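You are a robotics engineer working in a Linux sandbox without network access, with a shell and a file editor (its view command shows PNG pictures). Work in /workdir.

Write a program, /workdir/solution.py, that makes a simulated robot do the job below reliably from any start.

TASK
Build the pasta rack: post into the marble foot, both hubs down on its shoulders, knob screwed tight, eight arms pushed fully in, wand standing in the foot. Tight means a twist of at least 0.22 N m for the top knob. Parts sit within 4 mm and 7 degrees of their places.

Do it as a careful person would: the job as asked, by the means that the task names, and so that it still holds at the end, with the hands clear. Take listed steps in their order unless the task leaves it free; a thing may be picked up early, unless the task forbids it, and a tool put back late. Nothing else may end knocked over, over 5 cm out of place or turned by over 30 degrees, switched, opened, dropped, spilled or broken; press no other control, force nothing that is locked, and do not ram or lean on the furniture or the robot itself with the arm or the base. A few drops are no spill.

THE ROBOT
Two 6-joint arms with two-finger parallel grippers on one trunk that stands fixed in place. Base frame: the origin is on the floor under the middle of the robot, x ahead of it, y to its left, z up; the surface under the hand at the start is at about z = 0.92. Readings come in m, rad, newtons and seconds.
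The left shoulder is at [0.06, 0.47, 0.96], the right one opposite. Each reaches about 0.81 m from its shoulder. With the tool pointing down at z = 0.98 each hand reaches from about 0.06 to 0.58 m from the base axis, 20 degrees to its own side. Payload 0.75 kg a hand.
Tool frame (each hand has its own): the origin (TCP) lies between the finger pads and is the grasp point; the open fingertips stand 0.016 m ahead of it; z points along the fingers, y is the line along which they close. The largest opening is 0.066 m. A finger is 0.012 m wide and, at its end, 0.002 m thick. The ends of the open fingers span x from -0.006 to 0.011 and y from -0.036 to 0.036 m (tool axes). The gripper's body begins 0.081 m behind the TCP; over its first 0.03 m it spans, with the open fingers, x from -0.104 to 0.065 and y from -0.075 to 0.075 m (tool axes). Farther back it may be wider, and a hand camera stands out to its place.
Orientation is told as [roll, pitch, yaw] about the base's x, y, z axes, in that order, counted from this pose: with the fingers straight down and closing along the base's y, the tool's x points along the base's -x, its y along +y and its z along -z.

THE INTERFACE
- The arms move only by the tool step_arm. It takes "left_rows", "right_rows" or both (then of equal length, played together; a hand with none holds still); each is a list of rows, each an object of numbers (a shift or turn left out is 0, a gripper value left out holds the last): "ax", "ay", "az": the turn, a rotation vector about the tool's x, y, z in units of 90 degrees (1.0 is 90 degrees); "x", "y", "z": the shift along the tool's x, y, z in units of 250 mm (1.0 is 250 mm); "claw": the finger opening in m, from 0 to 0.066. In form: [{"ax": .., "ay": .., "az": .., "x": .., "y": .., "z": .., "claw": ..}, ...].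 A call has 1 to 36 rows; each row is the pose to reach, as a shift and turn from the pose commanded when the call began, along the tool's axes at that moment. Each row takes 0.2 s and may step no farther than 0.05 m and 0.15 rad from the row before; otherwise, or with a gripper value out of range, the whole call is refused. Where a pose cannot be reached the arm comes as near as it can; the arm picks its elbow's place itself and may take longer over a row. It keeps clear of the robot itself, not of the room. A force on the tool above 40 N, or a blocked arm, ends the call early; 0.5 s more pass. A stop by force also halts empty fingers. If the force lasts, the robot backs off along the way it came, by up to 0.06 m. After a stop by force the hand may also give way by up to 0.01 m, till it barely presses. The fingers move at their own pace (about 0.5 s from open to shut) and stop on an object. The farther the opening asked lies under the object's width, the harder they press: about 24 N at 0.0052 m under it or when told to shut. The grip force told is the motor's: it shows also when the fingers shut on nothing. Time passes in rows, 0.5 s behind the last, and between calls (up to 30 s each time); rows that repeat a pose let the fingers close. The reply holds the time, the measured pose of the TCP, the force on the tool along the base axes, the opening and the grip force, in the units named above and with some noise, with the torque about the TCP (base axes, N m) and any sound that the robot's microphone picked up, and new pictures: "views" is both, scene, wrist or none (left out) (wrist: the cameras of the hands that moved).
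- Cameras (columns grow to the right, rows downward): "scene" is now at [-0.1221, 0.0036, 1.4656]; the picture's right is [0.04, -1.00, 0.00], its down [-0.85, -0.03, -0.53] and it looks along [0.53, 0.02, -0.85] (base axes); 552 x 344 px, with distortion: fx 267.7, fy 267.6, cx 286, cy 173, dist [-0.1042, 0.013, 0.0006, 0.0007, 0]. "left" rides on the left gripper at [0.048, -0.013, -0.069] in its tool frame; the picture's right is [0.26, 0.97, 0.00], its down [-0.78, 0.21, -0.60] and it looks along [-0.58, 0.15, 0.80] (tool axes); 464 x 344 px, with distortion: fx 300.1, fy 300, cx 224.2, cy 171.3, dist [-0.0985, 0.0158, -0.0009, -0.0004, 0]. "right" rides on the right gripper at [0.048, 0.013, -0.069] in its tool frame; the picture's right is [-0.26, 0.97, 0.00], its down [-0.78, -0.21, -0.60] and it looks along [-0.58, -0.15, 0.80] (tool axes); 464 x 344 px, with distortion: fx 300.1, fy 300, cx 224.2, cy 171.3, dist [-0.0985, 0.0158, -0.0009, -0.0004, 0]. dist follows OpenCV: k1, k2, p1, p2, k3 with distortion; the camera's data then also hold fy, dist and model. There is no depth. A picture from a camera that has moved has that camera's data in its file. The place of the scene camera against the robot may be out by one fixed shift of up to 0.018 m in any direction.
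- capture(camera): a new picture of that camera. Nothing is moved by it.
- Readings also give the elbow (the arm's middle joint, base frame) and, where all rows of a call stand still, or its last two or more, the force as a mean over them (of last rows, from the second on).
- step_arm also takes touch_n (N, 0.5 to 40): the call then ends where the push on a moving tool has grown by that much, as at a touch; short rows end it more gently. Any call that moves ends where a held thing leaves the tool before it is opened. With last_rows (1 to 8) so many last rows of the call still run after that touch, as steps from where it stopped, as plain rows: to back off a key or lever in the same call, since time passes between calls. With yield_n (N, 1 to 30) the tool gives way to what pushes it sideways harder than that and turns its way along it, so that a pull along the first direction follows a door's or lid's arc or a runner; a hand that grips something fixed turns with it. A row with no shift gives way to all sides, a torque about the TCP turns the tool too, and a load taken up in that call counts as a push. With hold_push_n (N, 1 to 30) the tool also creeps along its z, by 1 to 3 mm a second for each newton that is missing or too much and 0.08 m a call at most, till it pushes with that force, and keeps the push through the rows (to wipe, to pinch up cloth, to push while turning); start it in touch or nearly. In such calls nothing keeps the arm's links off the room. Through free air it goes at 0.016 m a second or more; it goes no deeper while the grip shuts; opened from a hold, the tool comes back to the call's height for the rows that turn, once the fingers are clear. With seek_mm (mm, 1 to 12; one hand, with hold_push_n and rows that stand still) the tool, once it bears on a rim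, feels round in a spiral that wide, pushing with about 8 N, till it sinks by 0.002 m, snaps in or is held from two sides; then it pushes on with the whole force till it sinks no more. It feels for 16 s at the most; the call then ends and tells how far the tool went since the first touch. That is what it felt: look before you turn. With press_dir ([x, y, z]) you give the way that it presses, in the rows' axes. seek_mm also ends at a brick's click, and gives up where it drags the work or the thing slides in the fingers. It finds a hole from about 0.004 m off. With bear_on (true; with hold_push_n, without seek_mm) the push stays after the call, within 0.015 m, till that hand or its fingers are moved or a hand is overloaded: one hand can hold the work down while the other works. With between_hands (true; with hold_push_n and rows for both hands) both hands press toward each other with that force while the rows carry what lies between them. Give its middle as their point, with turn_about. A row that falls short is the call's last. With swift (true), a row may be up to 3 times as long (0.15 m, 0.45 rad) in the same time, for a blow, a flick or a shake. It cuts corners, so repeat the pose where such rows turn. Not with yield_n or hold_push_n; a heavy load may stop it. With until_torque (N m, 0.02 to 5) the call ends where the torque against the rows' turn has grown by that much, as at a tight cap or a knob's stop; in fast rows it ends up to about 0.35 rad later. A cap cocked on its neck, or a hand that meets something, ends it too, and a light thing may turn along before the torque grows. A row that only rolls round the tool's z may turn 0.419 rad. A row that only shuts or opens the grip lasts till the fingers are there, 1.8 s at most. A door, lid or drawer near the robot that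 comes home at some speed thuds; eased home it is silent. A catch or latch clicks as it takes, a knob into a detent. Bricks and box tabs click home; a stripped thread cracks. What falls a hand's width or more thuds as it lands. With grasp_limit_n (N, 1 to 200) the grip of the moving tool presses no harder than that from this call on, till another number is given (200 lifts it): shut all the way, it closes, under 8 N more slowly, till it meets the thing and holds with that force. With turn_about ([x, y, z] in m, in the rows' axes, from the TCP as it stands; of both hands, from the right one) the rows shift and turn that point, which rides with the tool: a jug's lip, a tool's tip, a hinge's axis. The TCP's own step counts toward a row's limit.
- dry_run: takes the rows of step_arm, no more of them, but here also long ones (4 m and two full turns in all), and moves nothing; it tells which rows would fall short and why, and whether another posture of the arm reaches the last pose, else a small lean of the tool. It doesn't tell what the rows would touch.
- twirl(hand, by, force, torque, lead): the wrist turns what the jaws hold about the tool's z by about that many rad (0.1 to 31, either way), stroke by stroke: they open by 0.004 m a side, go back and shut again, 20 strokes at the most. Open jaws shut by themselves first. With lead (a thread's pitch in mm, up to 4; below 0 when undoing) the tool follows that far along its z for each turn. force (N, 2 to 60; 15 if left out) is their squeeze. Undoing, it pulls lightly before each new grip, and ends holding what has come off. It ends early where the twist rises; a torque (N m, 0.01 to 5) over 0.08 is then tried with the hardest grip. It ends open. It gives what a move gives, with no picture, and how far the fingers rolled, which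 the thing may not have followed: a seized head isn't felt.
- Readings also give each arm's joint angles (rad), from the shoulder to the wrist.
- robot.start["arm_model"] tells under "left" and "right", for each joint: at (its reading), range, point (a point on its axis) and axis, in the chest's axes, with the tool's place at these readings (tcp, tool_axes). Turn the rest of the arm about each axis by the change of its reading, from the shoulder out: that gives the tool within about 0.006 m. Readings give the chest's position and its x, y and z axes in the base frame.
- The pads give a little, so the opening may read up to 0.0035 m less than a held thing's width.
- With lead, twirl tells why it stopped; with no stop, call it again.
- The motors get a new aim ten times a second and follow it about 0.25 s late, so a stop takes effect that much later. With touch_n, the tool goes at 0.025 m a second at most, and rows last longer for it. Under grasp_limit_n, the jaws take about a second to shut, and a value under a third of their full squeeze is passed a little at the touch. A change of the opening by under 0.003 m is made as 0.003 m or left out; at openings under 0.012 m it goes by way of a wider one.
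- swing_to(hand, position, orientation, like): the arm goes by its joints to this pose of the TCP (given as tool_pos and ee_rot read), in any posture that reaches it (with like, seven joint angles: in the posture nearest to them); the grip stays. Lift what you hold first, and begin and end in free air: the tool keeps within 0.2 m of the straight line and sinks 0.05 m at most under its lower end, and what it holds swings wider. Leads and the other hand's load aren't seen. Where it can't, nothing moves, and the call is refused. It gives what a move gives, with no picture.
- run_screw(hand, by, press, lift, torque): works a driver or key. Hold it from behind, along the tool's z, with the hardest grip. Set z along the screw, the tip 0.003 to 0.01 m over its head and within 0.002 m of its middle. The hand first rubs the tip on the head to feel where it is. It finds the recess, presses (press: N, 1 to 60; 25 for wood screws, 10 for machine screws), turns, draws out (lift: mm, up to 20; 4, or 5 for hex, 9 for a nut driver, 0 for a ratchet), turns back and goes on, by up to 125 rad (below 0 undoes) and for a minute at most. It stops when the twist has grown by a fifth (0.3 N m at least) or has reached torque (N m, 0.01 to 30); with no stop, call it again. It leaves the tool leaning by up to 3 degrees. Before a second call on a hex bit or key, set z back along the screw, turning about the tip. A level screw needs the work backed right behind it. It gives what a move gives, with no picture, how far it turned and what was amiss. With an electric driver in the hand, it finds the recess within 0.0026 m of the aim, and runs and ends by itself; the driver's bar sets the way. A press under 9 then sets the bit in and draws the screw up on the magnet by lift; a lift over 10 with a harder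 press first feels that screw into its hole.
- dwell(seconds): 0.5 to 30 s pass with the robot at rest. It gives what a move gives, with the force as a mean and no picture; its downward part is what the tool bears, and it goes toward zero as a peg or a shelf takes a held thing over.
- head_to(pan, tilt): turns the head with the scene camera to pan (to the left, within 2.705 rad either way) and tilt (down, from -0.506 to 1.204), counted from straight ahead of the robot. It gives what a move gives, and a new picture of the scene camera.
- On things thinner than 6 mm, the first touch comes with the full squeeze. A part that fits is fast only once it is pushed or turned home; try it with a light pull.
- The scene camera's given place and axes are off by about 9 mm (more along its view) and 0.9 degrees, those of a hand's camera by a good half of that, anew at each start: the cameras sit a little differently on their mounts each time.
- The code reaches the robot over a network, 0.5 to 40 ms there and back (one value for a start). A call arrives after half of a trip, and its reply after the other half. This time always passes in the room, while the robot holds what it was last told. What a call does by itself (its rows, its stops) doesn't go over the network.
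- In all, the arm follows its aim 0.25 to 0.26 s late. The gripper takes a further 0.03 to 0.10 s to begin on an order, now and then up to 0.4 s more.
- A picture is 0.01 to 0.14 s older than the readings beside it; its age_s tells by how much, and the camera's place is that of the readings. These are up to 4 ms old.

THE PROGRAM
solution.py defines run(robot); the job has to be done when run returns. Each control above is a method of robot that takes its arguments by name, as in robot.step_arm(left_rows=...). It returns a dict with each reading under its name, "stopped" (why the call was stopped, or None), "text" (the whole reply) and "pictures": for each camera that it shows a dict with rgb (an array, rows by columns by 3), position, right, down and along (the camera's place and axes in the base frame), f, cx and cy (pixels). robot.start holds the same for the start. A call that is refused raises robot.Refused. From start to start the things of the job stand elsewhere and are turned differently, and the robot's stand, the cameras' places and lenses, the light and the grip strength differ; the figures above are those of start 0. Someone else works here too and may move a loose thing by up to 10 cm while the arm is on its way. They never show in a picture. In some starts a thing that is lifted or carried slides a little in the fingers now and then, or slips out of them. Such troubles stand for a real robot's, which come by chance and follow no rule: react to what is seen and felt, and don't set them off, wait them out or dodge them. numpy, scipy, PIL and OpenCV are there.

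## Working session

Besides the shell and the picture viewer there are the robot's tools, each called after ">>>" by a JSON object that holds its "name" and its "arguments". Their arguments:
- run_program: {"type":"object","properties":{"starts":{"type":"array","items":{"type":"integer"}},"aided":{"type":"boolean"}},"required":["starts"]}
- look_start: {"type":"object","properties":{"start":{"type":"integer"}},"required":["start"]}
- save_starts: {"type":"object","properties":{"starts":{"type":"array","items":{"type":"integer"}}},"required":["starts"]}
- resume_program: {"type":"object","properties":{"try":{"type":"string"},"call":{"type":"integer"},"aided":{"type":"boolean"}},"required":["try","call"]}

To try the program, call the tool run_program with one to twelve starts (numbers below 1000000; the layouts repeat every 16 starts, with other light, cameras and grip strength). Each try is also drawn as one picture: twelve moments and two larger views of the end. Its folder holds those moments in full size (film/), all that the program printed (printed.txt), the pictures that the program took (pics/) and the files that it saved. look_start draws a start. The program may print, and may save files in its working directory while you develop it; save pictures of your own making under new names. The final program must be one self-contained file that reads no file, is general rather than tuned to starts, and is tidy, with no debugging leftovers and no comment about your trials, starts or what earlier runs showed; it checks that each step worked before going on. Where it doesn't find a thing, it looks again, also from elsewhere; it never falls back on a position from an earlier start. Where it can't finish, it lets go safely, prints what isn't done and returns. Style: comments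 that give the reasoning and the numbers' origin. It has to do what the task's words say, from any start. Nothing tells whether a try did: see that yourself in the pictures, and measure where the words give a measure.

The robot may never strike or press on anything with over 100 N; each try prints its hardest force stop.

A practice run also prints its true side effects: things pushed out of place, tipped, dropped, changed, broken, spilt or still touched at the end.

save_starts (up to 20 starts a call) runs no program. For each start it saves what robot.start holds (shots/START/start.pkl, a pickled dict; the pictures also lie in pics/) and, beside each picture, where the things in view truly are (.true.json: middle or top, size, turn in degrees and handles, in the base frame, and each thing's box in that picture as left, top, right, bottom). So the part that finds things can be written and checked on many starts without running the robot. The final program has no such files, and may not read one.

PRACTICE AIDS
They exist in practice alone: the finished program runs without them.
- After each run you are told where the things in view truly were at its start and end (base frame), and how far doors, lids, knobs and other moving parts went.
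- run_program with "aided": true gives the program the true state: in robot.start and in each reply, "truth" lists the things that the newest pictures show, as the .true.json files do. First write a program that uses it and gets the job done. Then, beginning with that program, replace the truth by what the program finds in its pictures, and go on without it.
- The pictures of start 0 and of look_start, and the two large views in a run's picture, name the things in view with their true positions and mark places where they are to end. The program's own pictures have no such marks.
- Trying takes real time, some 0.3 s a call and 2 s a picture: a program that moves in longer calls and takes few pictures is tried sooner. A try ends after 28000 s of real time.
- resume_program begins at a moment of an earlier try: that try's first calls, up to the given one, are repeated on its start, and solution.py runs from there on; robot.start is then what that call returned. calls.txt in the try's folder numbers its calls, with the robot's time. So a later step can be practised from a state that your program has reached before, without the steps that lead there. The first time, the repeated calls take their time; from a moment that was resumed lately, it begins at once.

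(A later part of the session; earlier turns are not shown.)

```bash
cd /workdir; cat src/i_hands.py
```

```text
# ---------------------------------------------------------------------------------------------
# Handling: going places, watching, picking up, handing over and putting in.
# ---------------------------------------------------------------------------------------------

Choice = namedtuple('Choice', 'score arm grips grip tool q placed', defaults=[None])
HOME = np.array([-0.1, -0.6, 1.75, 0.0, 1.7, 0.0])      # folded over the arm's own side of the table
BACK = pose((0, 0, -0.05))      # from where the fingers go in, and to where they draw back
LIFT = 0.065 * UP
HAND_OVER_COST, PUT_DOWN_COST = 0.7, 2.0      # against scores of 1 (barely) to 3 (with ease)


class Lost(Stuck):
    def __init__(self, thing):
        super().__init__(f'the {thing.name} is not where it was')
        self.thing = thing


class Hands:
    def __init__(self, robot):
        self.robot, self.random, self.belief = robot, np.random.default_rng(0), Belief()
        self.arms = [Arm(self.belief, 'left'), Arm(self.belief, 'right')]
        self.motion = Motion(robot, self.arms)
        self.kit = Kit(self.belief)
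        self.things = self.kit.parts
        self.eyes = Eyes(robot, self.belief, self.arms, self.things, self.random)
        self.headroom = 0.09        # kept free over the whole table, for what isn't known of it
        self.kept_free = []         # boxes that one arm is about to pass through while the other watches
        self.whim = 0.0             # chance in the choice of grips, so that a new try isn't the same

    def other(self, arm):
        return self.arms[arm is self.arms[0]]

    def held(self, arm):
        return [thing for thing in self.things if thing.parent is arm]

    # ----- going places -----

    def space(self, arm, width=None, loads=None, touched=(), without=(), alone=False, high=False):
        """What is in an arm's way. Alone: as if the other arm had made room; high: with headroom."""
        mate = self.other(arm)
        obstacles = [boxes_of(WORKTOP, pose(high * self.headroom * UP)), boxes_of(ROOM, np.eye(4)), *self.kept_free]
        if not any(thing.pose()[0, 3] > 0.5 and thing.parent is None for thing in touched):
            obstacles.append(boxes_of(BACK_ROW, np.eye(4)))
        obstacles += [boxes_of(thing.shape, thing.pose()) for thing in self.things
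                      if thing.known and thing not in (*touched, *without) and thing.parent not in (arm, alone and mate)]
        obstacles.append(boxes_of(PLINTH, mate.shoulder) if alone else arm_boxes(mate, mate.q, mate.width))
        if loads is None:
            loads = [(thing.shape, thing.local()) for thing in self.held(arm)]
        return Space(arm, obstacles, arm.width if width is None else width, loads,
                     [boxes_of(thing.shape, thing.pose()) for thing in touched])

    def make_room(self, arm, postures, width=None, loads=None):
        """Send the other arm home if it is near any of these postures."""
        near, free = (self.space(arm, width, loads, alone=alone) for alone in (False, True))
        mate = self.other(arm)
        near.obstacles = arm_boxes(mate, mate.q, mate.width)
        if (near.gaps(postures) < np.clip(free.gaps(postures), 0.025, 0.03)).any():
            self.go(mate, HOME, shoo=False)

    def go(self, arm, q, width=None, shoo=True):
        """Go to a posture by a free way; the fingers take their new width on it."""
        self.back_off(arm, 0.5 * MM)
        widest = max(arm.width, width or 0)
        ends = np.array([arm.q, q])
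        high = (self.space(arm, widest, high=True).gaps(ends) >= np.minimum(self.space(arm, widest).gaps(ends), 3 * MM)).all()
        for margin in (0.022, 0.012, 0.006):
            way = self.space(arm, widest, high=high and margin > 0.02).route(arm.q, q, margin, self.random)
            if way:
                arm.claw = width or arm.claw
                return self.motion.travel(arm, way)
            if shoo:
                self.go(self.other(arm), HOME, shoo=False)
        raise Stuck(f'no free way for the {arm.name} arm')

    def back_off(self, arm, room):
        """If the hand has less room than this, go 50 mm the straight way that frees it best."""
        space, tool = self.space(arm), arm.pose()
        if space.gaps(arm.q)[0] < room:
            ways = np.vstack([-tool[:3, 2], UP, unit(self.random.normal(size=(40, 3)))])
            q = arm.solve_near(shifted(tool, ways[:, None] * np.linspace(0.01, 0.05, 5)[:, None]), arm.q)
            reached = np.isfinite(q).all((1, 2))
            if reached.any():
                gaps = space.gaps(q[reached].reshape(-1, 6)).reshape(-1, 5)
                merit = np.minimum(gaps, 5 * MM).sum(1) + 0.3 * gaps[:, -1] - 0.02 * ways[reached] @ tool[:3, 2]
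                self.motion.follow(arm, q[reached][merit.argmax()], learn=0)

    def rate(self, arm, stations, fine=3):
        """Score tool poses. Each station is (its n tool poses, the space there); the arm has to go
        through all in one posture. Gives the indices that work, their first postures and scores."""
        q = arm.solve(stations[0][0]).reshape(-1, 6)
        index = np.arange(len(q)) // 2
        first, ease = q, arm.ease(q)
        passed = []
        for tools, _ in stations:
            keep = ease > 0.02
            index, first, passed = index[keep], first[keep], [p[keep] for p in passed]
            q = arm.solve_near(tools[index], q[keep])
            ease, passed = np.minimum(ease[keep], arm.ease(q)), passed + [q]
        gap = np.where(ease > 0.02, FAR, -1.0)
        for q, (_, space) in zip(passed, stations):
            if (gap > 0).any():
                gap[gap > 0] = np.minimum(gap[gap > 0], space.gaps(q[gap > 0], fine))
        keep = gap > 3 * MM
        score = np.sqrt(np.minimum(gap[keep] / 0.02, 1)) * 1.5 + np.sqrt(np.minimum(ease[keep] / 0.35, 1)) * 1.5
        score += self.whim * self.random.normal(size=len(score))
        return index[keep], first[keep], score - 0.15 * abs(first[keep] - arm.q) @ SWEEP

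    def choices(self, arm, grips_, tools, stations):
        """The best choice for each grip, of tool poses (likenesses x grips)."""
        tools = tools.reshape(-1, 4, 4)
        index, q, score = self.rate(arm, stations(tools))
        grip = index % len(grips_.poses)
        best = {}
        for k in np.argsort(score):
            best[grip[k]] = Choice(score[k] - grips_.costs[grip[k]], arm, grips_, grip[k], tools[index[k]], q[k])
        return best

    def picks(self, part, level=True):
        """The best choice of each arm for each grip. Pads that don't come level tilt what lies on something."""
        picks = []
        for arm, grips_ in product(self.arms, part.grips):
            tools = part.pose() @ part.alike[:, None] @ grips_.poses
            tools[(abs(tools[..., 2, 1]) > 0.1) & level, :3, 3] = np.nan
            space = self.space(arm, grips_.opening, (), touched=[part], alone=True)
            picks += self.choices(arm, grips_, tools, lambda T: [
                (T @ BACK @ BACK, space), (T @ BACK, space), (T @ pose((0, 0, -0.02)), space), (T, space),
                (shifted(T, LIFT), space)]).values()
        return picks

    def seat_choices(self, arm, part, seat, grips_):
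        goal = seat.parent.pose() @ seat.local
        out = goal[:3, 2] * (seat.gates[0] + 0.02)
        space = self.space(arm, grips_.opening, (), without=[part], alone=True)
        choices = self.choices(arm, grips_, goal @ part.alike[:, None] @ grips_.poses, lambda T: [
            (shifted(T, out), space), (shifted(T, out / 2), space), (T, space), (T @ BACK, space)])
        # The nearer the grip is to the end that goes in, the less a small turn in the fingers matters.
        return {k: choice._replace(score=choice.score - 6 * norm(carry(inverse(choice.tool) @ goal, seat.mouth)))
                for k, choice in choices.items()}

    # ----- watching -----

    def watch(self, arm, thing, other, point, enough, anew=False):
        """Look with a free hand from the most telling sides, till the thing's place against the
        other is known well enough at this point, or can't be known better. Gives those that were seen.
        Anew: not from where the hand has just looked."""
        things, seen, latest = [thing, other], set(), []
        for count in range(5):
            rows = self.eyes.doubt_between(thing, other, point)
            if latest == things and self.eyes.doubt(rows) < enough:
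                break
            if arm.claw < WIDE_OPEN and self.space(arm, WIDE_OPEN).gaps(arm.q)[0] > 3 * MM:
                self.motion.fingers(arm, WIDE_OPEN, 1)
            for distances in ((0.14, 0.26), (0.2, 0.42)):
                postures = self.viewpoints(arm, point, distances)
                postures = postures[abs(postures - arm.q) @ SWEEP > 0.12 * (anew or count > 0)]
                if len(postures) > 10:
                    break
            camera = self.eyes.camera(arm)
            left = np.array([self.eyes.doubt_after(camera, arm, q, things, rows) for q in postures])
            if not len(left) or (latest == things and left.min() > 0.88 * self.eyes.doubt(rows)):
                break
            costs = np.log(np.maximum(left, 0.7 * enough)) + 0.25 * abs(postures - arm.q) @ SWEEP
            self.go_to_look(arm, postures[costs.argmin()])
            latest = self.eyes.look(arm, things, 9 if count and latest != things else 3)
            seen.update(latest)
        return seen

    def face(self, eye, point, sights):
        """Turn a hand's camera on a point, along one of these directions as far as may be. Gives whether it can."""
        postures = self.viewpoints(eye, point, (0.2, 0.32))
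        if len(postures):
            along = ((eye.pose(postures) @ eye.lens())[:, :3, 2] @ np.transpose(sights)).max(1)
            self.go_to_look(eye, postures[(along + 0.08 * self.random.normal(size=len(postures))).argmax()])
        return len(postures) > 0

    def go_to_look(self, eye, q):
        """Empty fingers open wide, out of their camera's way; a hand that holds something isn't disturbed."""
        self.go(eye, q, None if self.held(eye) else WIDE_OPEN, shoo=not self.held(self.other(eye)))

    def examine(self, part):
        """Look at a held part from across the pads, till it shows how it lies between them."""
        eye, tool = self.other(part.parent), part.parent.pose()
        for _ in range(4):
            if self.face(eye, tool[:3, 3], [tool[:3, 1], -tool[:3, 1]]) and self.eyes.look(eye, [part], 9):
                return

    def survey(self, eye, part):
        """Look from both sides at a part that was found from above. That tells how high it lies,
        and whether it is the part at all: the edge of a board may pass for a rod in one view."""
        def shows(side):
            if not self.face(eye, part.centre(), [unit(side * across - UP)]):
                return False
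            view = self.eyes.capture(eye)
            return self.eyes.measure(view, part, 3) and Plan(view).contrast(part, part.pose()) > 0.15
        across = turn('z', heading(part.pose()[:3, 2]))[:3, 1]
        return all(shows(side) or shows(side) for side in (1, -1))

    def viewpoints(self, arm, point, distances, count=100):
        """Free postures whose camera has the point in the clear part of its picture."""
        n = 3000
        out = unit(self.random.normal(size=(n, 3)) + 0.5 * UP)
        cameras = pose(point + self.random.uniform(*distances, (n, 1)) * out, axes_along(-out, self.random.normal(size=(n, 3))))
        q = arm.solve(cameras @ turn('x', -self.random.uniform(0.05, 0.3, n)) @ inverse(arm.lens())).reshape(-1, 6)
        q = q[arm.ease(q) > 0]
        q = q[np.argsort(abs(q - arm.q) @ SWEEP * self.random.uniform(0, 1, len(q)))][:8 * count]
        return q[self.space(arm, WIDE_OPEN, high=True).gaps(q) > 0.018][:count] if len(q) else q

    def glance(self, suspect=None):
        """Ask the head's camera whether something has been moved. An arm may hide a part from it, so
        only a part that shows better elsewhere counts. Nothing else is learnt from so far away."""
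        def quality(members):
            fits = [eyes.match(view, member, 1)[0] for member in members]
            return np.mean([fit.quality for fit in fits if fit] or [1])
        eyes = self.eyes
        view = eyes.capture(eyes.head)
        for part in filter(Part.lies_as_usual, self.things):
            # The rest is known by its rods, and it takes three of them to tell it from stray ones.
            load = [other for other in self.things if other.parent is part]
            members = [part] if part.stuff else load * (len(load) > 2)
            here, before, take_back = quality(members), part.centre(), eyes.remember()
            if (here < eyes.GOOD or part is suspect) and find(eyes, view, part):
                if 8 * MM < norm(part.centre() - before) < 0.15 and quality(members) > here + 0.05:
                    raise Stuck(f'the {part.name} has been moved')
                take_back()

    # ----- gripping -----

    def grasp(self, arm, part, choice):
        """Shut the fingers on a part, and see by their width that they have it."""
        self.motion.fingers(arm, 0.0, 5)
        if abs(arm.width + 1.5 * MM - choice.grips.width) > 3 * MM:
            self.let_go(arm)
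            raise Lost(part)
        if part is self.kit.post and part.parent is None:
            self.glance(part)       # the hand's camera sees only its long edges, and not where along them it is
        arm.held_width = arm.width
        nominal = inverse(choice.tool) @ choice.placed
        slip = twist_between(np.eye(4), inverse(arm.pose()) @ part.pose() @ inverse(nominal)) * [1, 0, 1, 0, 1, 0]
        part.clasp(arm, twisted(np.eye(4), slip) @ nominal)

    def close_in(self, arm, part, choice):
        """From its stand-off, bring the open fingers round a part, as that is seen on the way."""
        arm.claw = arm.opening = choice.grips.opening
        grip = inverse(choice.placed) @ choice.tool
        snug = choice.grips.opening - choice.grips.width < 4 * MM
        for attempt in range(4):
            # Just short of where the fingertips come level with the part.
            short = pose((0, 0, -self.clearance(part, grip, choice.grips)))
            self.motion.glide(arm, part.pose() @ grip @ short)
            if snug or attempt:
                self.sighted(arm, part)
            self.motion.settle(arm, part.pose() @ grip @ short, 0.4 * MM if snug else 1.2 * MM, tries=7)
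            # In two halves, so that a fingertip that lands on the part doesn't press hard.
            goal = part.pose() @ grip
            if all(self.reaches(arm, T) for T in (goal @ pose(short[:3, 3] / 2), goal)):
                self.motion.settle(arm, goal, 1.2 * MM, tries=2)
                if choice.grips.press:
                    self.motion.glide(arm, goal @ pose(choice.grips.press * UP), 0.003, hold=1, learn=0)
                return self.grasp(arm, part, choice._replace(placed=part.pose(), tool=goal))
            self.motion.glide(arm, part.pose() @ grip @ short @ pose((0, 0, -0.005)), learn=0)
            part.loosen(2)
        raise Lost(part)

    def reaches(self, arm, goal):
        self.motion.glide(arm, goal, 0.005, hold=1, learn=0)
        return self.motion.miss(arm, goal) < 3.5 * MM

    @staticmethod
    def clearance(part, grip, grips_):
        backs = np.arange(0.01, 0.05, 0.002)
        fingers = hand_boxes(grip @ pose(-backs[:, None] * UP), grips_.width - 4 * MM)[1]
        return backs[min((gaps_between(fingers, boxes_of(part.shape, np.eye(4))) < 2 * MM).sum(), len(backs) - 1)]

    def sighted(self, arm, part):
        """See that a part is where the hand was sent, and that it lies still."""
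        planned = part.pose() @ pose(part.middle)
        for _ in range(3):
            before = part.centre()
            if not self.eyes.look(arm, [part], 9):
                raise Lost(part)
            change = twist_between(planned, part.pose() @ pose(part.middle))
            if norm(change[:3]) > 0.018 or norm(change[3:]) > 15 * DEG:
                raise Stuck(f'the {part.name} has moved')
            if norm(part.centre() - before) < 5 * MM:
                break

    def widest(self, arm, tool, like, opening):
        """The opening to wait with before a grip. Wide open fingers leave their camera the best view."""
        postures = np.array([like] + [self.posture(arm, tool @ T, like) for T in (BACK, pose((0, 0, -0.035)))])
        return WIDE_OPEN if self.space(arm, WIDE_OPEN).gaps(postures).min() > 0.005 else opening

    def approach(self, part, choice):
        """Bring the open hand before a part, and see from there where exactly that is."""
        arm = choice.arm
        self.make_room(arm, np.array([choice.q, self.posture(arm, choice.tool, choice.q)]), WIDE_OPEN)
        self.go(arm, choice.q, self.widest(arm, choice.tool, choice.q, choice.grips.opening))
        self.glance()
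        self.motion.glide(arm, choice.tool @ BACK, 0.02)
        self.sighted(arm, part)

    def take(self, part, choice):
        """Grip a part where it is."""
        placed = part.pose()
        self.approach(part, choice)
        self.close_in(choice.arm, part, choice._replace(placed=placed))

    def pick(self, part, choice):
        self.take(part, choice)
        self.motion.glide(choice.arm, shifted(choice.arm.pose(), LIFT))
        self.check_held(choice.arm, part)

    def holds(self, arm):
        """Whether the fingers are still as far apart as the part kept them."""
        if arm.aim is None:
            self.motion.fingers(arm, arm.claw)      # a stop may have halted them
        return arm.width > arm.held_width - 3 * MM

    def check_held(self, arm, part):
        if not self.holds(arm):
            raise Stuck(f'the {part.name} has slipped out of the fingers')

    def offers(self, part, local, holding, wishes):
        """The ways in which the other hand gets past the one that holds the part at local with one
        of these grips: (the wish, the taker's pose in the giver's frame, its merit)."""
        offers = []
        giver = joined([boxes for T, width in ((np.eye(4), holding.width), (np.eye(4), holding.opening), (BACK, holding.opening))
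                        for boxes in hand_boxes(T, width)])
        for wish in wishes:
            tools = local @ part.alike @ wish.grips.poses[wish.grip]
            gap = np.full(len(tools), FAR)
            for T, width in ((np.eye(4), wish.grips.width), (np.eye(4), wish.grips.opening), (BACK, wish.grips.opening)):
                if (gap > 0).any():
                    gap[gap > 0] = np.minimum(gap[gap > 0], gaps_between(joined(hand_boxes(tools[gap > 0] @ T, width)), giver))
            offers += [(wish, T, wish.score + np.sqrt(min(g / 0.012, 1)) - 1) for T, g in zip(tools, gap) if g > 3 * MM]
        return offers

    def meeting(self, part, wishes):
        """Postures for both arms in which the other takes the part with one of the wished grips."""
        giver, taker, local = part.parent, self.other(part.parent), part.local()
        offers = self.offers(part, local, self.actual_grip(part), wishes)
        if not offers:
            return None
        n = 40000
        merit, relative = np.array([o[2] for o in offers]), np.array([o[1] for o in offers])
        odds = np.exp(3 * (merit - merit.max()))
        which = self.random.choice(len(offers), n, p=odds / odds.sum())
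        # Over the table, so that what slips there doesn't fall off it.
        gives = pose(self.random.uniform((0.28, -0.25, 1.0), (0.45, 0.25, 1.2), (n, 3)), Rotation.random(n, self.random).as_matrix())
        takes = gives @ relative[which]
        keep = (gives[:, 1, 2] * giver.side > 0) & (takes[:, 1, 2] * taker.side > 0)
        gives, takes, which = gives[keep], takes[keep], which[keep]
        keep = (giver.ease(giver.solve(gives)).max(1) > 0.15) & (taker.ease(taker.solve(takes)).max(1) > 0.15)
        gives, takes, which = gives[keep][:500], takes[keep][:500], which[keep][:500]
        giving, taking = self.space(giver, alone=True), self.space(taker, WIDE_OPEN, (), alone=True)
        first = self.rate(giver, [(gives, giving), (gives @ BACK, giving)], 0.5)
        second = self.rate(taker, [(takes @ BACK, taking), (takes, taking)], 0.5)
        i, j = np.nonzero(first[0][:, None] == second[0])
        scores = first[2][i] + second[2][j] + merit[which[first[0][i]]]
        for k in np.argsort(-scores)[:30]:
            index, q_give, q_take = first[0][i[k]], first[1][i[k]], second[1][j[k]]
            q_at = taker.solve_near(takes[index], q_take)
            frames = taker.frames(np.array([q_take, q_at]))
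            links_ = joined([boxes_of(UPPER_ARM, frames[1]), boxes_of(FOREARM, frames[2])])
            if gaps_between(links_, arm_boxes(giver, q_give, giver.width)).min() > 0.03:
                return q_give, offers[which[index]][0]._replace(tool=takes[index], q=q_take, placed=gives[index] @ local)
        return None

    def hand_over(self, part, q_give, choice):
        giver, taker = part.parent, choice.arm
        grip = inverse(choice.placed) @ choice.tool
        self.make_room(giver, q_give)
        self.go(giver, q_give)
        self.check_held(giver, part)
        part.loosen(1)
        self.eyes.look(giver, [part], 9)
        q = self.posture(taker, part.pose() @ grip @ BACK, choice.q)
        self.go(taker, q, self.widest(taker, part.pose() @ grip, q, choice.grips.opening), shoo=False)
        self.sighted(taker, part)
        self.close_in(taker, part, choice)
        self.let_go(giver)
        self.check_held(taker, part)

    def posture(self, arm, tool, like):
        q = arm.solve_near(tool, like)
        if np.isnan(q).any():
            raise Stuck(f'out of the {arm.name} arm\'s reach')
        return q

    def let_go(self, arm):
        self.motion.fingers(arm, arm.opening)
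        self.motion.glide(arm, arm.pose() @ BACK, 0.008)

    def actual_grip(self, part):
        arm = part.parent
        return Grips(inverse(part.local())[None], np.zeros(1), arm.width, arm.opening)

    def best_pick(self, part, places):
        """The pick that does best together with what follows it: seating, a hand-over or a new pick."""
        def value(pick):
            return pick.score + max(c.score - PUT_DOWN_COST * (c.arm is not pick.arm or c.grips is not pick.grips or c.grip != pick.grip)
                                    for c in places)
        picks = self.picks(part) or self.picks(part, level=False)
        best = max(picks, key=value, default=None)
        worth = value(best) if best else -np.inf
        for pick in sorted(picks, key=lambda c: -c.score)[:12]:
            wishes = [c for c in places if c.arm is not pick.arm and pick.score + c.score - HAND_OVER_COST > worth][:20]
            for _, _, merit in self.offers(part, inverse(pick.grips.poses[pick.grip]), pick.grips, wishes):
                if pick.score + merit - HAND_OVER_COST > worth:
                    best, worth = pick, pick.score + merit - HAND_OVER_COST
        return best, worth

    def put_down(self, part, places=()):
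        """Lay a part down; if it is still to go to one of these places, where it is best picked for that."""
        arm, local, n = part.parent, part.local(), 300
        spots = pose(self.random.uniform((0.3, -0.5, 0), (0.48, 0.5, 0), (n, 3))) @ turn('z', self.random.uniform(0, 2 * np.pi, n))
        options = []
        # A perch is the best place. Where the fingers reach under a part, it has to drop the last 10 mm;
        # the worst is on its side, for there it may roll.
        ways = [(0.3, 0, *self.kit.perches(part)), (-0.7, 10 * MM, None, spots @ part.restings[0])]
        ways += [(-0.7 * (k > 0), 0, None, spots @ T) for k, T in enumerate(part.restings)]
        for worth, drop, support, lying in ways:
            others = [boxes_of(t.shape, t.pose()) for t in self.things if t.known and t not in (part, support)]
            lying = lying[gaps_between(boxes_of(part.shape, lying), joined(others)) > 0.015]
            lying = self.random.permutation((lying[:, None] @ part.alike).reshape(-1, 4, 4))[:1000]
            tools, space = shifted(lying @ inverse(local), drop * UP), self.space(arm, arm.opening, (), alone=True)
            index, q, score = self.rate(arm, [(shifted(tools, LIFT), space), (tools, space), (tools @ BACK, space)])
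            for k in np.argsort(-score)[:40:8]:
                take_back = self.eyes.remember()
                part.lay(lying[index[k]], 1)
                options.append((score[k] + worth + (self.best_pick(part, places)[1] if places else 0), lying[index[k]], drop, q[k]))
                take_back()
        if not options:
            raise Stuck(f'no place to put the {part.name} down')
        _, T, drop, q = max(options, key=lambda option: option[0])
        tool = shifted(T @ inverse(local), drop * UP)
        self.make_room(arm, np.array([q, self.posture(arm, tool, q)]))
        self.go(arm, q)
        self.check_held(arm, part)
        self.motion.glide(arm, shifted(tool, 8 * MM * UP), hold=1)
        self.motion.glide(arm, shifted(tool, -1.5 * MM * UP), 0.003, hold=1, learn=0)
        part.lay(T, 2)
        self.let_go(arm)

    def fetch(self, part, seat):
        """Get the part into a hand that can put it in its seat. Gives the choice for that."""
        places = sorted((c for arm, grips_ in product(self.arms, part.grips) if not grips_.press
                         for c in self.seat_choices(arm, part, seat, grips_).values()), key=lambda c: -c.score)
        if not places:
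            raise Stuck(f'neither hand reaches the seat of the {part.name}')
        for changes in range(4):
            if part.parent not in self.arms:
                choice, _ = self.best_pick(part, places)
                if not choice:
                    raise Stuck(f'neither hand can take the {part.name}')
                self.pick(part, choice)
            own = self.seat_choices(part.parent, part, seat, self.actual_grip(part)).get(0)
            least = own.score + HAND_OVER_COST + 0.3 + changes if own else -np.inf
            meeting = self.meeting(part, [c for c in places if c.arm is not part.parent and c.score > least][:30])
            if meeting:
                self.hand_over(part, *meeting)
            elif own:
                return own
            else:
                self.put_down(part, places)
        raise Stuck(f'no grip to put the {part.name} in with')
```

```bash
cd /workdir; cat src/l_job.py
```

```text
# ---------------------------------------------------------------------------------------------
# The job. What is to do next is read off the parts' state, so a setback only undoes its own step.
# ---------------------------------------------------------------------------------------------

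class Job:
    TRIES = 12      # for each step
    def __init__(self, robot):
        self.hands = Hands(robot)
        self.kit, self.eyes, self.motion, self.arms = self.hands.kit, self.hands.eyes, self.hands.motion, self.hands.arms
        self.calibrated, self.inspected, self.failures, self.nudges = set(), set(), Counter(), Counter()
        # A ValueError comes of numbers that make no sense, such as a pose out of reach.
        self.troubles = (Stuck, robot.Refused, ValueError)

    def todo(self):
        """The parts that aren't home yet, each with its seat, in the task's order."""
        kit = self.kit
        # The rods lie on the right, and a hand has to get at them from above: so the ones nearest
        # to the rack are taken first, and the holes on that side are filled last. A rod that has
        # fallen may lie across others and goes before them, unless it gives trouble.
        holes = [hole for hole in kit.holes if not any(rod.seat is hole for rod in kit.rods)]
        if kit.dark.seat:
            holes.sort(key=lambda hole: -(hole.parent.pose() @ hole.local)[:3, 2] @ (0.7, 0.7, 0))
        rods = sorted((rod for rod in kit.rods if not rod.home),
                      key=lambda rod: (not rod.seat, rod.parent not in self.arms, self.failures[rod] // 3, rod.parent is kit.rest))
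        pairs = [(part, kit.seats[part]) for part in (kit.post, kit.pale, kit.dark, kit.knob)]
        pairs += [(rod, rod.seat or holes.pop(0)) for rod in rods] + [(kit.wand, kit.seats[kit.wand])]
        return [(part, seat) for part, seat in pairs if not part.home]

    def build(self):
        setbacks = Counter()
        while max(setbacks.values(), default=0) < self.TRIES:
            step, part = len(self.todo()), None
            self.hands.whim = min(0.15 * setbacks[step], 0.5)
            try:
                self.loosen_up()
                if setbacks[step] == self.TRIES // 2:
                    self.unload()       # a new grip changes every posture that follows
                self.get_ready()
                if not step:
                    return self.inspect()
                part, seat = self.todo()[0]
                self.fit(part, seat)
            except self.troubles as trouble:
                print(f'Setback: {trouble}.')
                setbacks[step] += 1
                self.failures[part] += 1
                if isinstance(trouble, Lost):
                    self.doubt(trouble.thing)

    # ----- getting ready, from any state that a setback may have left -----

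    def loosen_up(self):
        """Notice what has slipped out, and take the fingers off what they aren't to hold."""
        hands = self.hands
        hands.kept_free = []
        for arm in self.arms:
            for part in hands.held(arm):
                if not hands.holds(arm):
                    part.drop()
            if not hands.held(arm):
                self.motion.fingers(arm, max(arm.claw, arm.opening))
                hands.back_off(arm, 0.012)

    def unload(self):
        for part in self.kit.parts:
            if part.parent in self.arms:
                self.hands.put_down(part)

    def get_ready(self):
        hands = self.hands
        if not self.eyes.head.known:
            # Pan 0 and tilt 0.72 show all of the table that the arms reach.
            self.motion.take(hands.robot.head_to(pan=0.0, tilt=0.72))
            self.eyes.place_head(self.motion.reply['pictures']['scene'])
        for arm in self.arms:
            if arm not in self.calibrated:
                self.search([self.kit.foot])
                self.calibrate(arm)
        # The loose parts are up to 38 mm high; none is left when the wand is to be watched from low down.
        hands.headroom = 0.042 if len(self.todo()) > 1 else 0.0
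        for part in self.kit.parts:
            if part.sought and part.parent in self.arms:
                part.sought = False
                hands.examine(part)
        self.search(self.kit.parts)

    def doubt(self, thing):
        """A thing wasn't seen. One that belongs to the rack has only shifted; another is searched for."""
        if thing.seat or (thing is self.kit.foot and self.kit.post.seat):
            for member in thing.joined():
                member.loosen(3)
        else:
            thing.sought = True

    def search(self, needed):
        """Find those of these parts that are missing, first with the head's camera, then with the hands'."""
        if not any(part.missing for part in needed):
            return
        self.go_home()
        strays = [part for part in needed if part.sought and part.known and part.grips]
        view = self.eyes.capture(self.eyes.head)
        self.scan(view, [part for part in self.kit.parts if part not in strays])
        # From that far it can't be told how a stray part lies, only where the hands should look first.
        take_back = self.eyes.remember()
        hints = [part.centre() for part in strays if find(self.eyes, view, part, stray=True)]
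        take_back()
        views = self.hand_views(hints + [part.centre() for part in strays] + hints)
        while any(part.missing for part in needed) and (view := next(views, None)):
            self.scan(view, [part for part in self.kit.parts if part not in strays])
            take_back = self.eyes.remember()
            found = next((part for part in strays if part.sought and find(self.eyes, view, part, stray=True)), None)
            if found and not self.hands.survey(view.eye, found):
                take_back()
        # One that was missed in its seat, but lies nowhere else, is looked for there again.
        for part in strays:
            part.sought &= not part.seat
        if any(part.missing for part in needed):
            raise Stuck('not found: ' + ', '.join(part.name for part in needed if part.missing))

    def scan(self, view, parts):
        """Search one view for those of these parts that are sought."""
        for part in parts:
            if part.sought and find(self.eyes, view, part):
                for rod in self.kit.rods[::-1]:
                    if rod.parent is part:
                        self.eyes.measure(view, rod)

    def hand_views(self, first):
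        """Views from above of these points, and then of all the table."""
        hands = self.hands
        grid = [(x, way * y, TABLE) for x, y in ((0.35, 0.1), (0.5, 0.1), (0.35, 0.35), (0.52, 0.35), (0.35, 0.55)) for way in (-1, 1)]
        for point in np.array(first + grid):
            arm = self.arm_at(point)
            postures = self.high_viewpoints(arm, point)
            if len(postures):
                steepness = -(arm.pose(postures) @ arm.lens())[:, 2, 2]
                hands.go_to_look(arm, postures[(steepness + 0.1 * hands.random.normal(size=len(postures))).argmax()])
                yield self.eyes.capture(arm)

    def arm_at(self, point):
        return self.arms[int(point[1] < 0)]

    def high_viewpoints(self, arm, point):
        """An arm that isn't calibrated yet may be 30 mm off, so these keep well clear."""
        postures = self.hands.viewpoints(arm, point, (0.26, 0.32), 200)
        return postures[self.hands.space(arm, WIDE_OPEN).gaps(postures) > 0.035] if len(postures) else postures

    def calibrate(self, arm):
        """Learn an arm's errors by looking at the foot, and at parts on its own side, in five
        unlike postures. If the foot isn't met, a wrong fit has come before: all is taken back."""
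        hands, foot = self.hands, self.kit.foot
        near = sorted((part for part in self.kit.parts if not part.missing and part.stuff),
                      key=lambda part: norm(part.centre() - arm.shoulder[:3, 3]))
        take_back, past = self.eyes.remember(), [arm.q]
        for target in (foot, foot, near[min(2, len(near) - 1)], foot, near[0]):
            postures = self.high_viewpoints(arm, target.centre())
            if not len(postures):
                continue
            unlike = np.argsort(np.min([abs(postures - q) @ SWEEP for q in past], 0))
            hands.go(arm, postures[unlike[int(0.7 * len(unlike)) * (len(past) > 1)]], WIDE_OPEN)
            past.append(arm.q)
            if not self.eyes.look(arm, [target], 0) and target is foot:
                take_back()
                raise Lost(foot)
        hands.go(arm, HOME, shoo=False)
        self.calibrated.add(arm)

    # ----- the steps -----

    def fit(self, part, seat):
        self.inspected.clear()
        if part.seat is None:
            fitting = Fitting(self.hands, part, seat, self.hands.fetch(part, seat))
            fitting.stage()
            fitting.insert(seat.gates)
        if not self.sits(part):
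            self.push_again(part)
            if not self.sits(part):
                raise Stuck(f'the {part.name} stands proud of its seat')
        if part is self.kit.knob:
            self.tighten()
        part.home = True

    def tighten(self):
        kit = self.kit
        twist = Screwing(self.hands).tighten()
        # The twist turns post and hubs as far as their square holes let them, and maybe the foot.
        for turned in (kit.foot, kit.post, kit.pale, kit.dark):
            turned.loosen(3)
        kit.knob.lodge(kit.knob.seat, -THREAD * MM, 2 * MM)
        if not self.sits(kit.knob, -THREAD * MM):
            raise Stuck('the knob is firm, but not down on the hub')
        print(f'The knob held against {twist:.2f} N m.')

    def push_again(self, part):
        """Grip a part that stands proud of its seat, and push it on."""
        seat, choice = part.seat, max(self.hands.picks(part, level=False), key=lambda choice: choice.score, default=None)
        if not choice:
            raise Stuck(f'neither hand can get at the {part.name}')
        self.hands.take(part, choice)
        fitting = Fitting(self.hands, part, seat, choice._replace(tool=choice.arm.pose()))
        fitting.insert([gate for gate in seat.gates if gate < fitting.height() + 3 * MM])

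    def sits(self, part, height=0.0):
        """Look whether a part is down to this height in its seat, well within the task's 4 mm and 7
        degrees. A look may take something behind the part for its end, so it takes two to say no."""
        hands, seat, near = self.hands, part.seat, self.arm_at(part.centre())
        low, half = min(part.offset()[2], height), seat.gates[0] / 2
        seen, noes = False, []
        for eye, where, doubt in ((near, low, 2 * MM), (near, low + 2 * MM, 3 * MM), (hands.other(near), half, half)):
            part.lodge(seat, where, doubt)
            shown = part in hands.watch(eye, part, seat.parent, part.centre(), 0.7 * MM, anew=where > low)
            seen |= shown
            if shown and hands.belief.cov[part.slot, part.slot][2, 2] < (1.5 * MM) ** 2:
                if part.offset()[2] < height + 2.5 * MM and norm(part.offset()[3:5]) < 6 * DEG:
                    return True
                noes.append(part.offset()[2])
                if len(noes) == 2:
                    return False
        part.lodge(seat, max(noes, default=low), 2 * MM)
        if not seen:
            part.sought = True
            raise Stuck(f'the {part.name} is not in its seat')
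        return not noes

    def inspect(self):
        """Each push has jolted the rods that were in before, so see that all are still in place.

        A rod has 3.3 degrees of play in its hole. It hangs down by that, which puts its middle
        3.4 mm low; to stay within the task's 4 mm, it must not point sideways as well."""
        # Round the rack, from the far side on: there no fingertip may get behind a rod, and it has to be gripped.
        for rod in sorted(set(self.kit.rods) - self.inspected, key=lambda rod: wrap(heading(rod.pose()[:3, 2]) - 110 * DEG)):
            while True:
                if not self.sits(rod):
                    raise Stuck(f'the {rod.name} has come out a little')
                rod.home = True
                if abs(rod.offset()[1]) < 1.6 * MM or self.nudges[rod] == 2:
                    break
                self.nudges[rod] += 1
                if not self.nudge(rod):
                    self.push_again(rod)
            self.inspected.add(rod)

    def nudge(self, rod):
        """Push a rod straight with the shut fingertips, if a hand gets there. It swings sideways at
        the lightest touch, so the rack and the other rods feel nothing of this."""
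        def straight():
            return twisted(rod.parent.pose() @ rod.seat.local, rod.offset() * [1, 0, 1, 0, 1, 0])
        hands, pokes_, choices = self.hands, pokes(np.sign(rod.offset()[1])), []
        for arm in self.arms:
            space = hands.space(arm, pokes_.opening, (), touched=[rod], alone=True)
            choices += hands.choices(arm, pokes_, straight() @ pokes_.poses, lambda T: [(T @ BACK, space), (T, space)]).values()
        choice = max(choices, key=lambda choice: choice.score, default=None)
        if not choice or choice.score < 1:
            return False
        arm = choice.arm
        hands.approach(rod, choice)
        self.motion.fingers(arm, 0.0)
        goal = straight() @ pokes_.poses[choice.grip]
        self.motion.settle(arm, goal @ pose((0, 0, -0.016)), 0.7 * MM)
        self.motion.glide(arm, goal, 0.003, hold=1, learn=0)
        self.motion.glide(arm, goal @ BACK, 0.008)
        self.motion.fingers(arm, pokes_.opening)
        return True

    def go_home(self):
        for arm in self.arms:
            self.hands.go(arm, HOME, None if self.hands.held(arm) else WIDE_OPEN)

    def finish(self):
        """Put down what is still held, get the hands clear, and tell what isn't done."""
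        for step in (self.loosen_up, self.unload, self.go_home):
            try:
                step()
            except self.troubles as trouble:
                print(f'Setback: {trouble}.')
        for part, _ in self.todo():
            print(f'Not done: the {part.name}.')


def run(robot):
    job = Job(robot)
    job.build()
    job.finish()
```

```bash
cd /workdir; for s in 53 55 56 57 59 63; do echo "== $s"; grep -n -B4 -A1 "PRINT.*Setback" runs/025_start$s/trace.txt | cut -c1-170 | head -24; done
```

```text
== 53
276- 696  1159s   72c   fetch rod 1 @pale hub:25 -> <left w10 g0 s2.2> 
277- 696  1159s   72c   stage 
278- 697  1166s   72c   stage !! the left arm was stopped: out of reach
279- 697  1166s   72c fit !! the left arm was stopped: out of reach
280: 697  1166s   72c PRINT Setback: the left arm was stopped: out of reach.
281- 700  1169s   72c fit rod 1 @pale hub:25
== 55
545-1001  1854s  151c            fingers:0.83/66/1 rod 8:0.76/32/2 dark hub:0.83/52/1 | rod 8 off [-2 -2  0] | dark hub off [-1 -1  1]
546-1001  1854s  152c     watch right rod 8 dark hub [ 0.34 -0.05  1.23] 0.9m -> [dark hub rod 8] 0.97
547-1001  1854s  152c   stage !! the rod 8 has turned in the fingers
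548-1001  1854s  152c fit !! the rod 8 has turned in the fingers
549:1001  1854s  152c PRINT Setback: the rod 8 has turned in the fingers.
550-1002  1857s  152c fit rod 8 @dark hub:-125
== 56
34-  47   135s   16c            fingers:0.93/66/1 post:0.35/63/3 post*3:0.35/55/4 post*9:0.36/55/1 | post off [18 73  0]
35-  47   135s   16c     take !! the post is not where it was
36-  47   135s   16c   fetch !! the post is not where it was
37-  47   135s   16c fit !! the post is not where it was
38:  47   135s   16c PRINT Setback: the post is not where it was.
39-  49   138s   16c backed off left gap 9
--
697-1206  2216s  194c   sits rod 5 -> True [ 2.8 -0.3  0.9  0.2  2.9 -0. ]
698-1210  2234s  198c     watch !! no free way for the right arm
699-1210  2234s  198c   sits !! no free way for the right arm
700-1210  2234s  198c inspect !! no free way for the right arm
701:1210  2234s  198c PRINT Setback: no free way for the right arm.
702-1213  2238s  198c backed off right gap 1
--
771-1278  2412s  224c            fingers:0.90/66/0 rod 8:0.79/31/3 dark hub:0.73/62/1 dark hub*3:0.76/60/0 | rod 8 off [0 4 1] | dark hub off [0 5 0]
772-1278  2412s  224c     watch right rod 8 dark hub [ 0.37 -0.06  1.23] 0.7m -> [dark hub rod 8] 1.29
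773-1278  2412s  224c   sits rod 8 -> True [ 3.2  1.4  1.3 -1.6  3.6  0. ]
774-1278  2412s  224c finish 
775:1281  2418s  225c   PRINT Setback: the left arm was stopped: out of reach.
776-1281  2418s  225c PRINT calls 1281 pictures 229 sim 2418s cpu 225s wall 3358s
== 57
652-1141  2138s  201c            fingers:0.88/66/0 | rod 6 off [3 0 0]
653-1141  2138s  201c     take !! the rod 6 is not where it was
654-1141  2138s  201c   push_again !! the rod 6 is not where it was
655-1141  2138s  201c inspect !! the rod 6 is not where it was
656:1141  2138s  201c PRINT Setback: the rod 6 is not where it was.
657-1143  2140s  201c inspect 
== 59
318- 674  1189s   85c            fingers:0.81/65/0 rod 2:0.46/9/4 rod 2*3:0.45/12/1 rod 2*9:0.46/13/1 rod 2*5:0.27/11/0 rod 2*5:0.42/14/6 rod 2*5:0.38/15/4 rod 2*5:0.61/1
319- 674  1189s   85c     hand_over !! the rod 2 is not where it was
320- 674  1189s   85c   fetch !! the rod 2 is not where it was
321- 674  1189s   85c fit !! the rod 2 is not where it was
322: 674  1189s   85c PRINT Setback: the rod 2 is not where it was.
323- 675  1192s   85c examine rod 2
--
447- 849  1506s  125c     look left [dark hub rod 4] -> [dark hub rod 4] 
448- 849  1506s  125c          fingers:0.93/65/0 dark hub:0.68/61/7 dark hub*3:0.69/61/3 rod 4:0.65/20/2 rod 4*3:0.69/23/2 | dark hub off [1 3 1] | rod 4 off [0 3 1]
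449- 849  1506s  125c   height_in_picture  -> 20.4m err [-0.   0.2 20.9  0.2 -0.4  0.3] F[-0. -4.  0.]
450- 850  1508s  125c fit !! the left arm was stopped: out of reach
451: 850  1508s  125c PRINT Setback: the left arm was stopped: out of reach.
452: 853  1511s  125c PRINT Setback: the left arm was stopped: out of reach.
453- 856  1515s  125c backed off left gap -7
--
498- 902  1596s  142c            fingers:0.86/65/0 | rod 4 off [-2  6  1]
499- 902  1596s  142c     take !! the rod 4 is not where it was
500- 902  1596s  142c   push_again !! the rod 4 is not where it was
501- 902  1596s  142c fit !! the rod 4 is not where it was
502: 902  1596s  142c PRINT Setback: the rod 4 is not where it was.
503- 904  1599s  142c fit rod 4 @dark hub:118
== 63
88- 148   329s   35c            fingers:0.91/66/0 pale hub:0.73/65/0 pale hub*3:0.74/65/0 pale hub*9:0.75/66/0 | pale hub off [-6 -1 -4]
89- 150   333s   35c     hand_over !! the right arm cannot go straight to its goal
90- 150   333s   35c   fetch !! the right arm cannot go straight to its goal
91- 150   333s   35c fit !! the right arm cannot go straight to its goal
92: 150   333s   35c PRINT Setback: the right arm cannot go straight to its goal.
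93- 152   336s   35c backed off right gap 5
--
97- 156   356s   37c            fingers:0.54/66/1 pale hub:0.31/61/2 pale hub*3:0.74/57/7 pale hub*9:0.74/57/1 K4(pale hub) | pale hub off [-5  2  0]
98- 156   356s   37c     hand_over !! out of the right arm's reach
99- 156   356s   37c   fetch !! out of the right arm's reach
100- 156   356s   37c fit !! out of the right arm's reach
101: 156   356s   37c PRINT Setback: out of the right arm's reach.
102- 157   358s   37c fit pale hub @post:104
```

```bash
cd /workdir; for s in 53:697 56:1281 59:850 59:853; do S=${s%:*}; C=${s#*:}; echo "== $S $C"; grep -E "^ *$C[ :.]" runs/025_start$S/calls.txt | cut -c1-600; done; head -5 runs/025_start59/calls.txt | cut -c1-300; sed -n 425,470p runs/025_start59/trace.txt | cut -c1-190
```

```text
== 53 697
697 1166.1 s step_arm
== 56 1281
1281 2417.6 s step_arm
== 59 850
850 1508.3 s step_arm
== 59 853
853 1511.2 s step_arm
1 0.8 s swing_to
2 1.9 s step_arm
3 2.6 s swing_to
4 3.8 s step_arm
5 4.8 s head_to
 819  1458s  114c            fingers:0.87/65/1 rod 4:0.73/35/0 rod 4*3:0.74/36/0 dark hub:0.34/57/4 dark hub*3:0.65/61/3 K1(dark hub) | rod 4 off [-1  4  1] | dark hub off [0 4 1]
 821  1463s  115c       look left [rod 4 dark hub] 3 -> [rod 4 dark hub] 
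 821  1463s  115c            fingers:0.81/65/0 rod 4:0.85/25/0 dark hub:0.75/61/8 | rod 4 off [-1  4  1] | dark hub off [0 4 1]
 821  1463s  115c     watch left rod 4 dark hub [0.39 0.07 1.23] 0.9m -> [dark hub rod 4] 0.76
 821  1463s  115c   stage -> None err [-0.1  2.1 43.7  0.4  0.4 -0.1] F[-2. -8. -3.]
 821  1463s  115c   enter 19.3m
 825  1467s  115c     creep 24.3m 10.0m -> True err [ 0.4  0.  24.8 -0.2  0.1  0. ] F[ 6. 18.  4.]
 827  1470s  117c       look left [rod 4 dark hub] 3 -> [rod 4 dark hub] 
 827  1470s  117c            fingers:0.87/65/0 rod 4:0.66/40/1 rod 4*3:0.66/40/1 dark hub:0.78/55/2 | rod 4 off [-1  4  1] | dark hub off [0 3 1]
 829  1476s  118c       look left [rod 4 dark hub] 3 -> [rod 4 dark hub] 
 829  1476s  118c            fingers:0.79/65/1 rod 4:0.77/17/1 dark hub:0.72/60/2 dark hub*3:0.74/60/1 | rod 4 off [-1  4  1] | dark hub off [0 4 1]
 829  1476s  120c     watch left rod 4 dark hub [0.4  0.05 1.23] 0.7m -> [dark hub rod 4] 0.66
 837  1484s  120c     line_up 22.3m -> None err [ 0.  -0.4 22.6  0.   0.1 -0.1] F[ -3. -11.  -3.]
 842  1489s  120c     creep 11.3m 2.5m -> True err [-0.6 -0.1 11.2 -0.1 -0.1  0. ] F[ 5. 18.  4.]
 843  1489s  120c       look left [dark hub rod 4] -> [dark hub rod 4] 
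 843  1489s  120c            fingers:0.82/65/1 dark hub:0.73/59/3 dark hub*3:0.73/59/1 rod 4:0.79/20/2 | dark hub off [0 3 1] | rod 4 off [-1  5  1]
 843  1489s  120c     height_in_picture  -> 19.4m err [-0.6 -0.1 11.2 -0.1 -0.1  0. ] F[ 5. 18.  4.]
 845  1492s  120c     line_up 19.2m -> None err [ 0.2 -0.2 19.1 -0.1 -0.1  0.2] F[ -4. -14.  -6.]
 847  1496s  122c       look left [rod 4 dark hub] 3 -> [rod 4 dark hub] 
 847  1496s  122c            fingers:0.88/65/0 rod 4:0.73/40/2 rod 4*3:0.72/40/1 dark hub:0.50/58/2 dark hub*3:0.62/58/1 | rod 4 off [-1  4  1] | dark hub off [0 3 1]
 848  1506s  124c     watch !! the left arm was stopped: out of reach
 848  1506s  124c   enter !! the left arm was stopped: out of reach
 849  1506s  125c     look left [dark hub rod 4] -> [dark hub rod 4] 
 849  1506s  125c          fingers:0.93/65/0 dark hub:0.68/61/7 dark hub*3:0.69/61/3 rod 4:0.65/20/2 rod 4*3:0.69/23/2 | dark hub off [1 3 1] | rod 4 off [0 3 1]
 849  1506s  125c   height_in_picture  -> 20.4m err [-0.   0.2 20.9  0.2 -0.4  0.3] F[-0. -4.  0.]
 850  1508s  125c fit !! the left arm was stopped: out of reach
 850  1508s  125c PRINT Setback: the left arm was stopped: out of reach.
 853  1511s  125c PRINT Setback: the left arm was stopped: out of reach.
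 856  1515s  125c backed off left gap -7
 856  1515s  125c fit rod 4 @dark hub:118
 856  1515s  125c   fetch rod 4 @dark hub:118 -> <right w7 g0 s3.2> 
 856  1515s  125c   stage 
 860  1523s  127c       look left [rod 4 dark hub] 3 -> [rod 4 dark hub] 
 860  1523s  127c            fingers:0.87/65/0 rod 4:0.83/38/0 dark hub:0.67/51/5 dark hub*3:0.69/50/2 | rod 4 off [-2  4  1] | dark hub off [0 3 1]
 862  1528s  129c       look left [rod 4 dark hub] 3 -> [rod 4 dark hub] 
 862  1528s  129c            fingers:0.79/65/0 rod 4:0.78/22/1 dark hub:0.68/29/1 dark hub*3:0.70/30/0 | rod 4 off [-1  5  1] | dark hub off [0 3 1]
 862  1528s  129c     watch left rod 4 dark hub [0.39 0.07 1.23] 0.9m -> [dark hub rod 4] 0.90
 862  1528s  129c   stage -> None err [-1.3  0.8 37.9 -0.1  0.3  0. ] F[ 1.  7. -0.]
 862  1528s  129c   enter 19.3m
 866  1532s  129c     creep 24.3m 10.0m -> True err [-0.4 -0.2 25.  -0.  -0.1 -0.2] F[ 5. 17.  4.]
 868  1540s  131c       look left [rod 4 dark hub] 3 -> [rod 4 dark hub] 
 868  1540s  131c            fingers:0.90/65/0 rod 4:0.80/39/1 dark hub:0.74/62/2 dark hub*3:0.75/62/1 | rod 4 off [-1  4  1] | dark hub off [0 3 1]
 868  1540s  132c     watch left rod 4 dark hub [0.4  0.05 1.23] 0.7m -> [dark hub rod 4] 0.80
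 870  1544s  132c     line_up 22.3m -> None err [-0.3  0.1 22.2  0.1 -0.1 -0.1] F[ 4. 15.  2.]
 875  1548s  132c     creep 11.3m 2.5m -> True err [ 0.1  0.2 11.5  0.  -0.1  0.1] F[ 5. 17.  3.]
 876  1548s  132c       look left [dark hub rod 4] -> [dark hub rod 4] 
```

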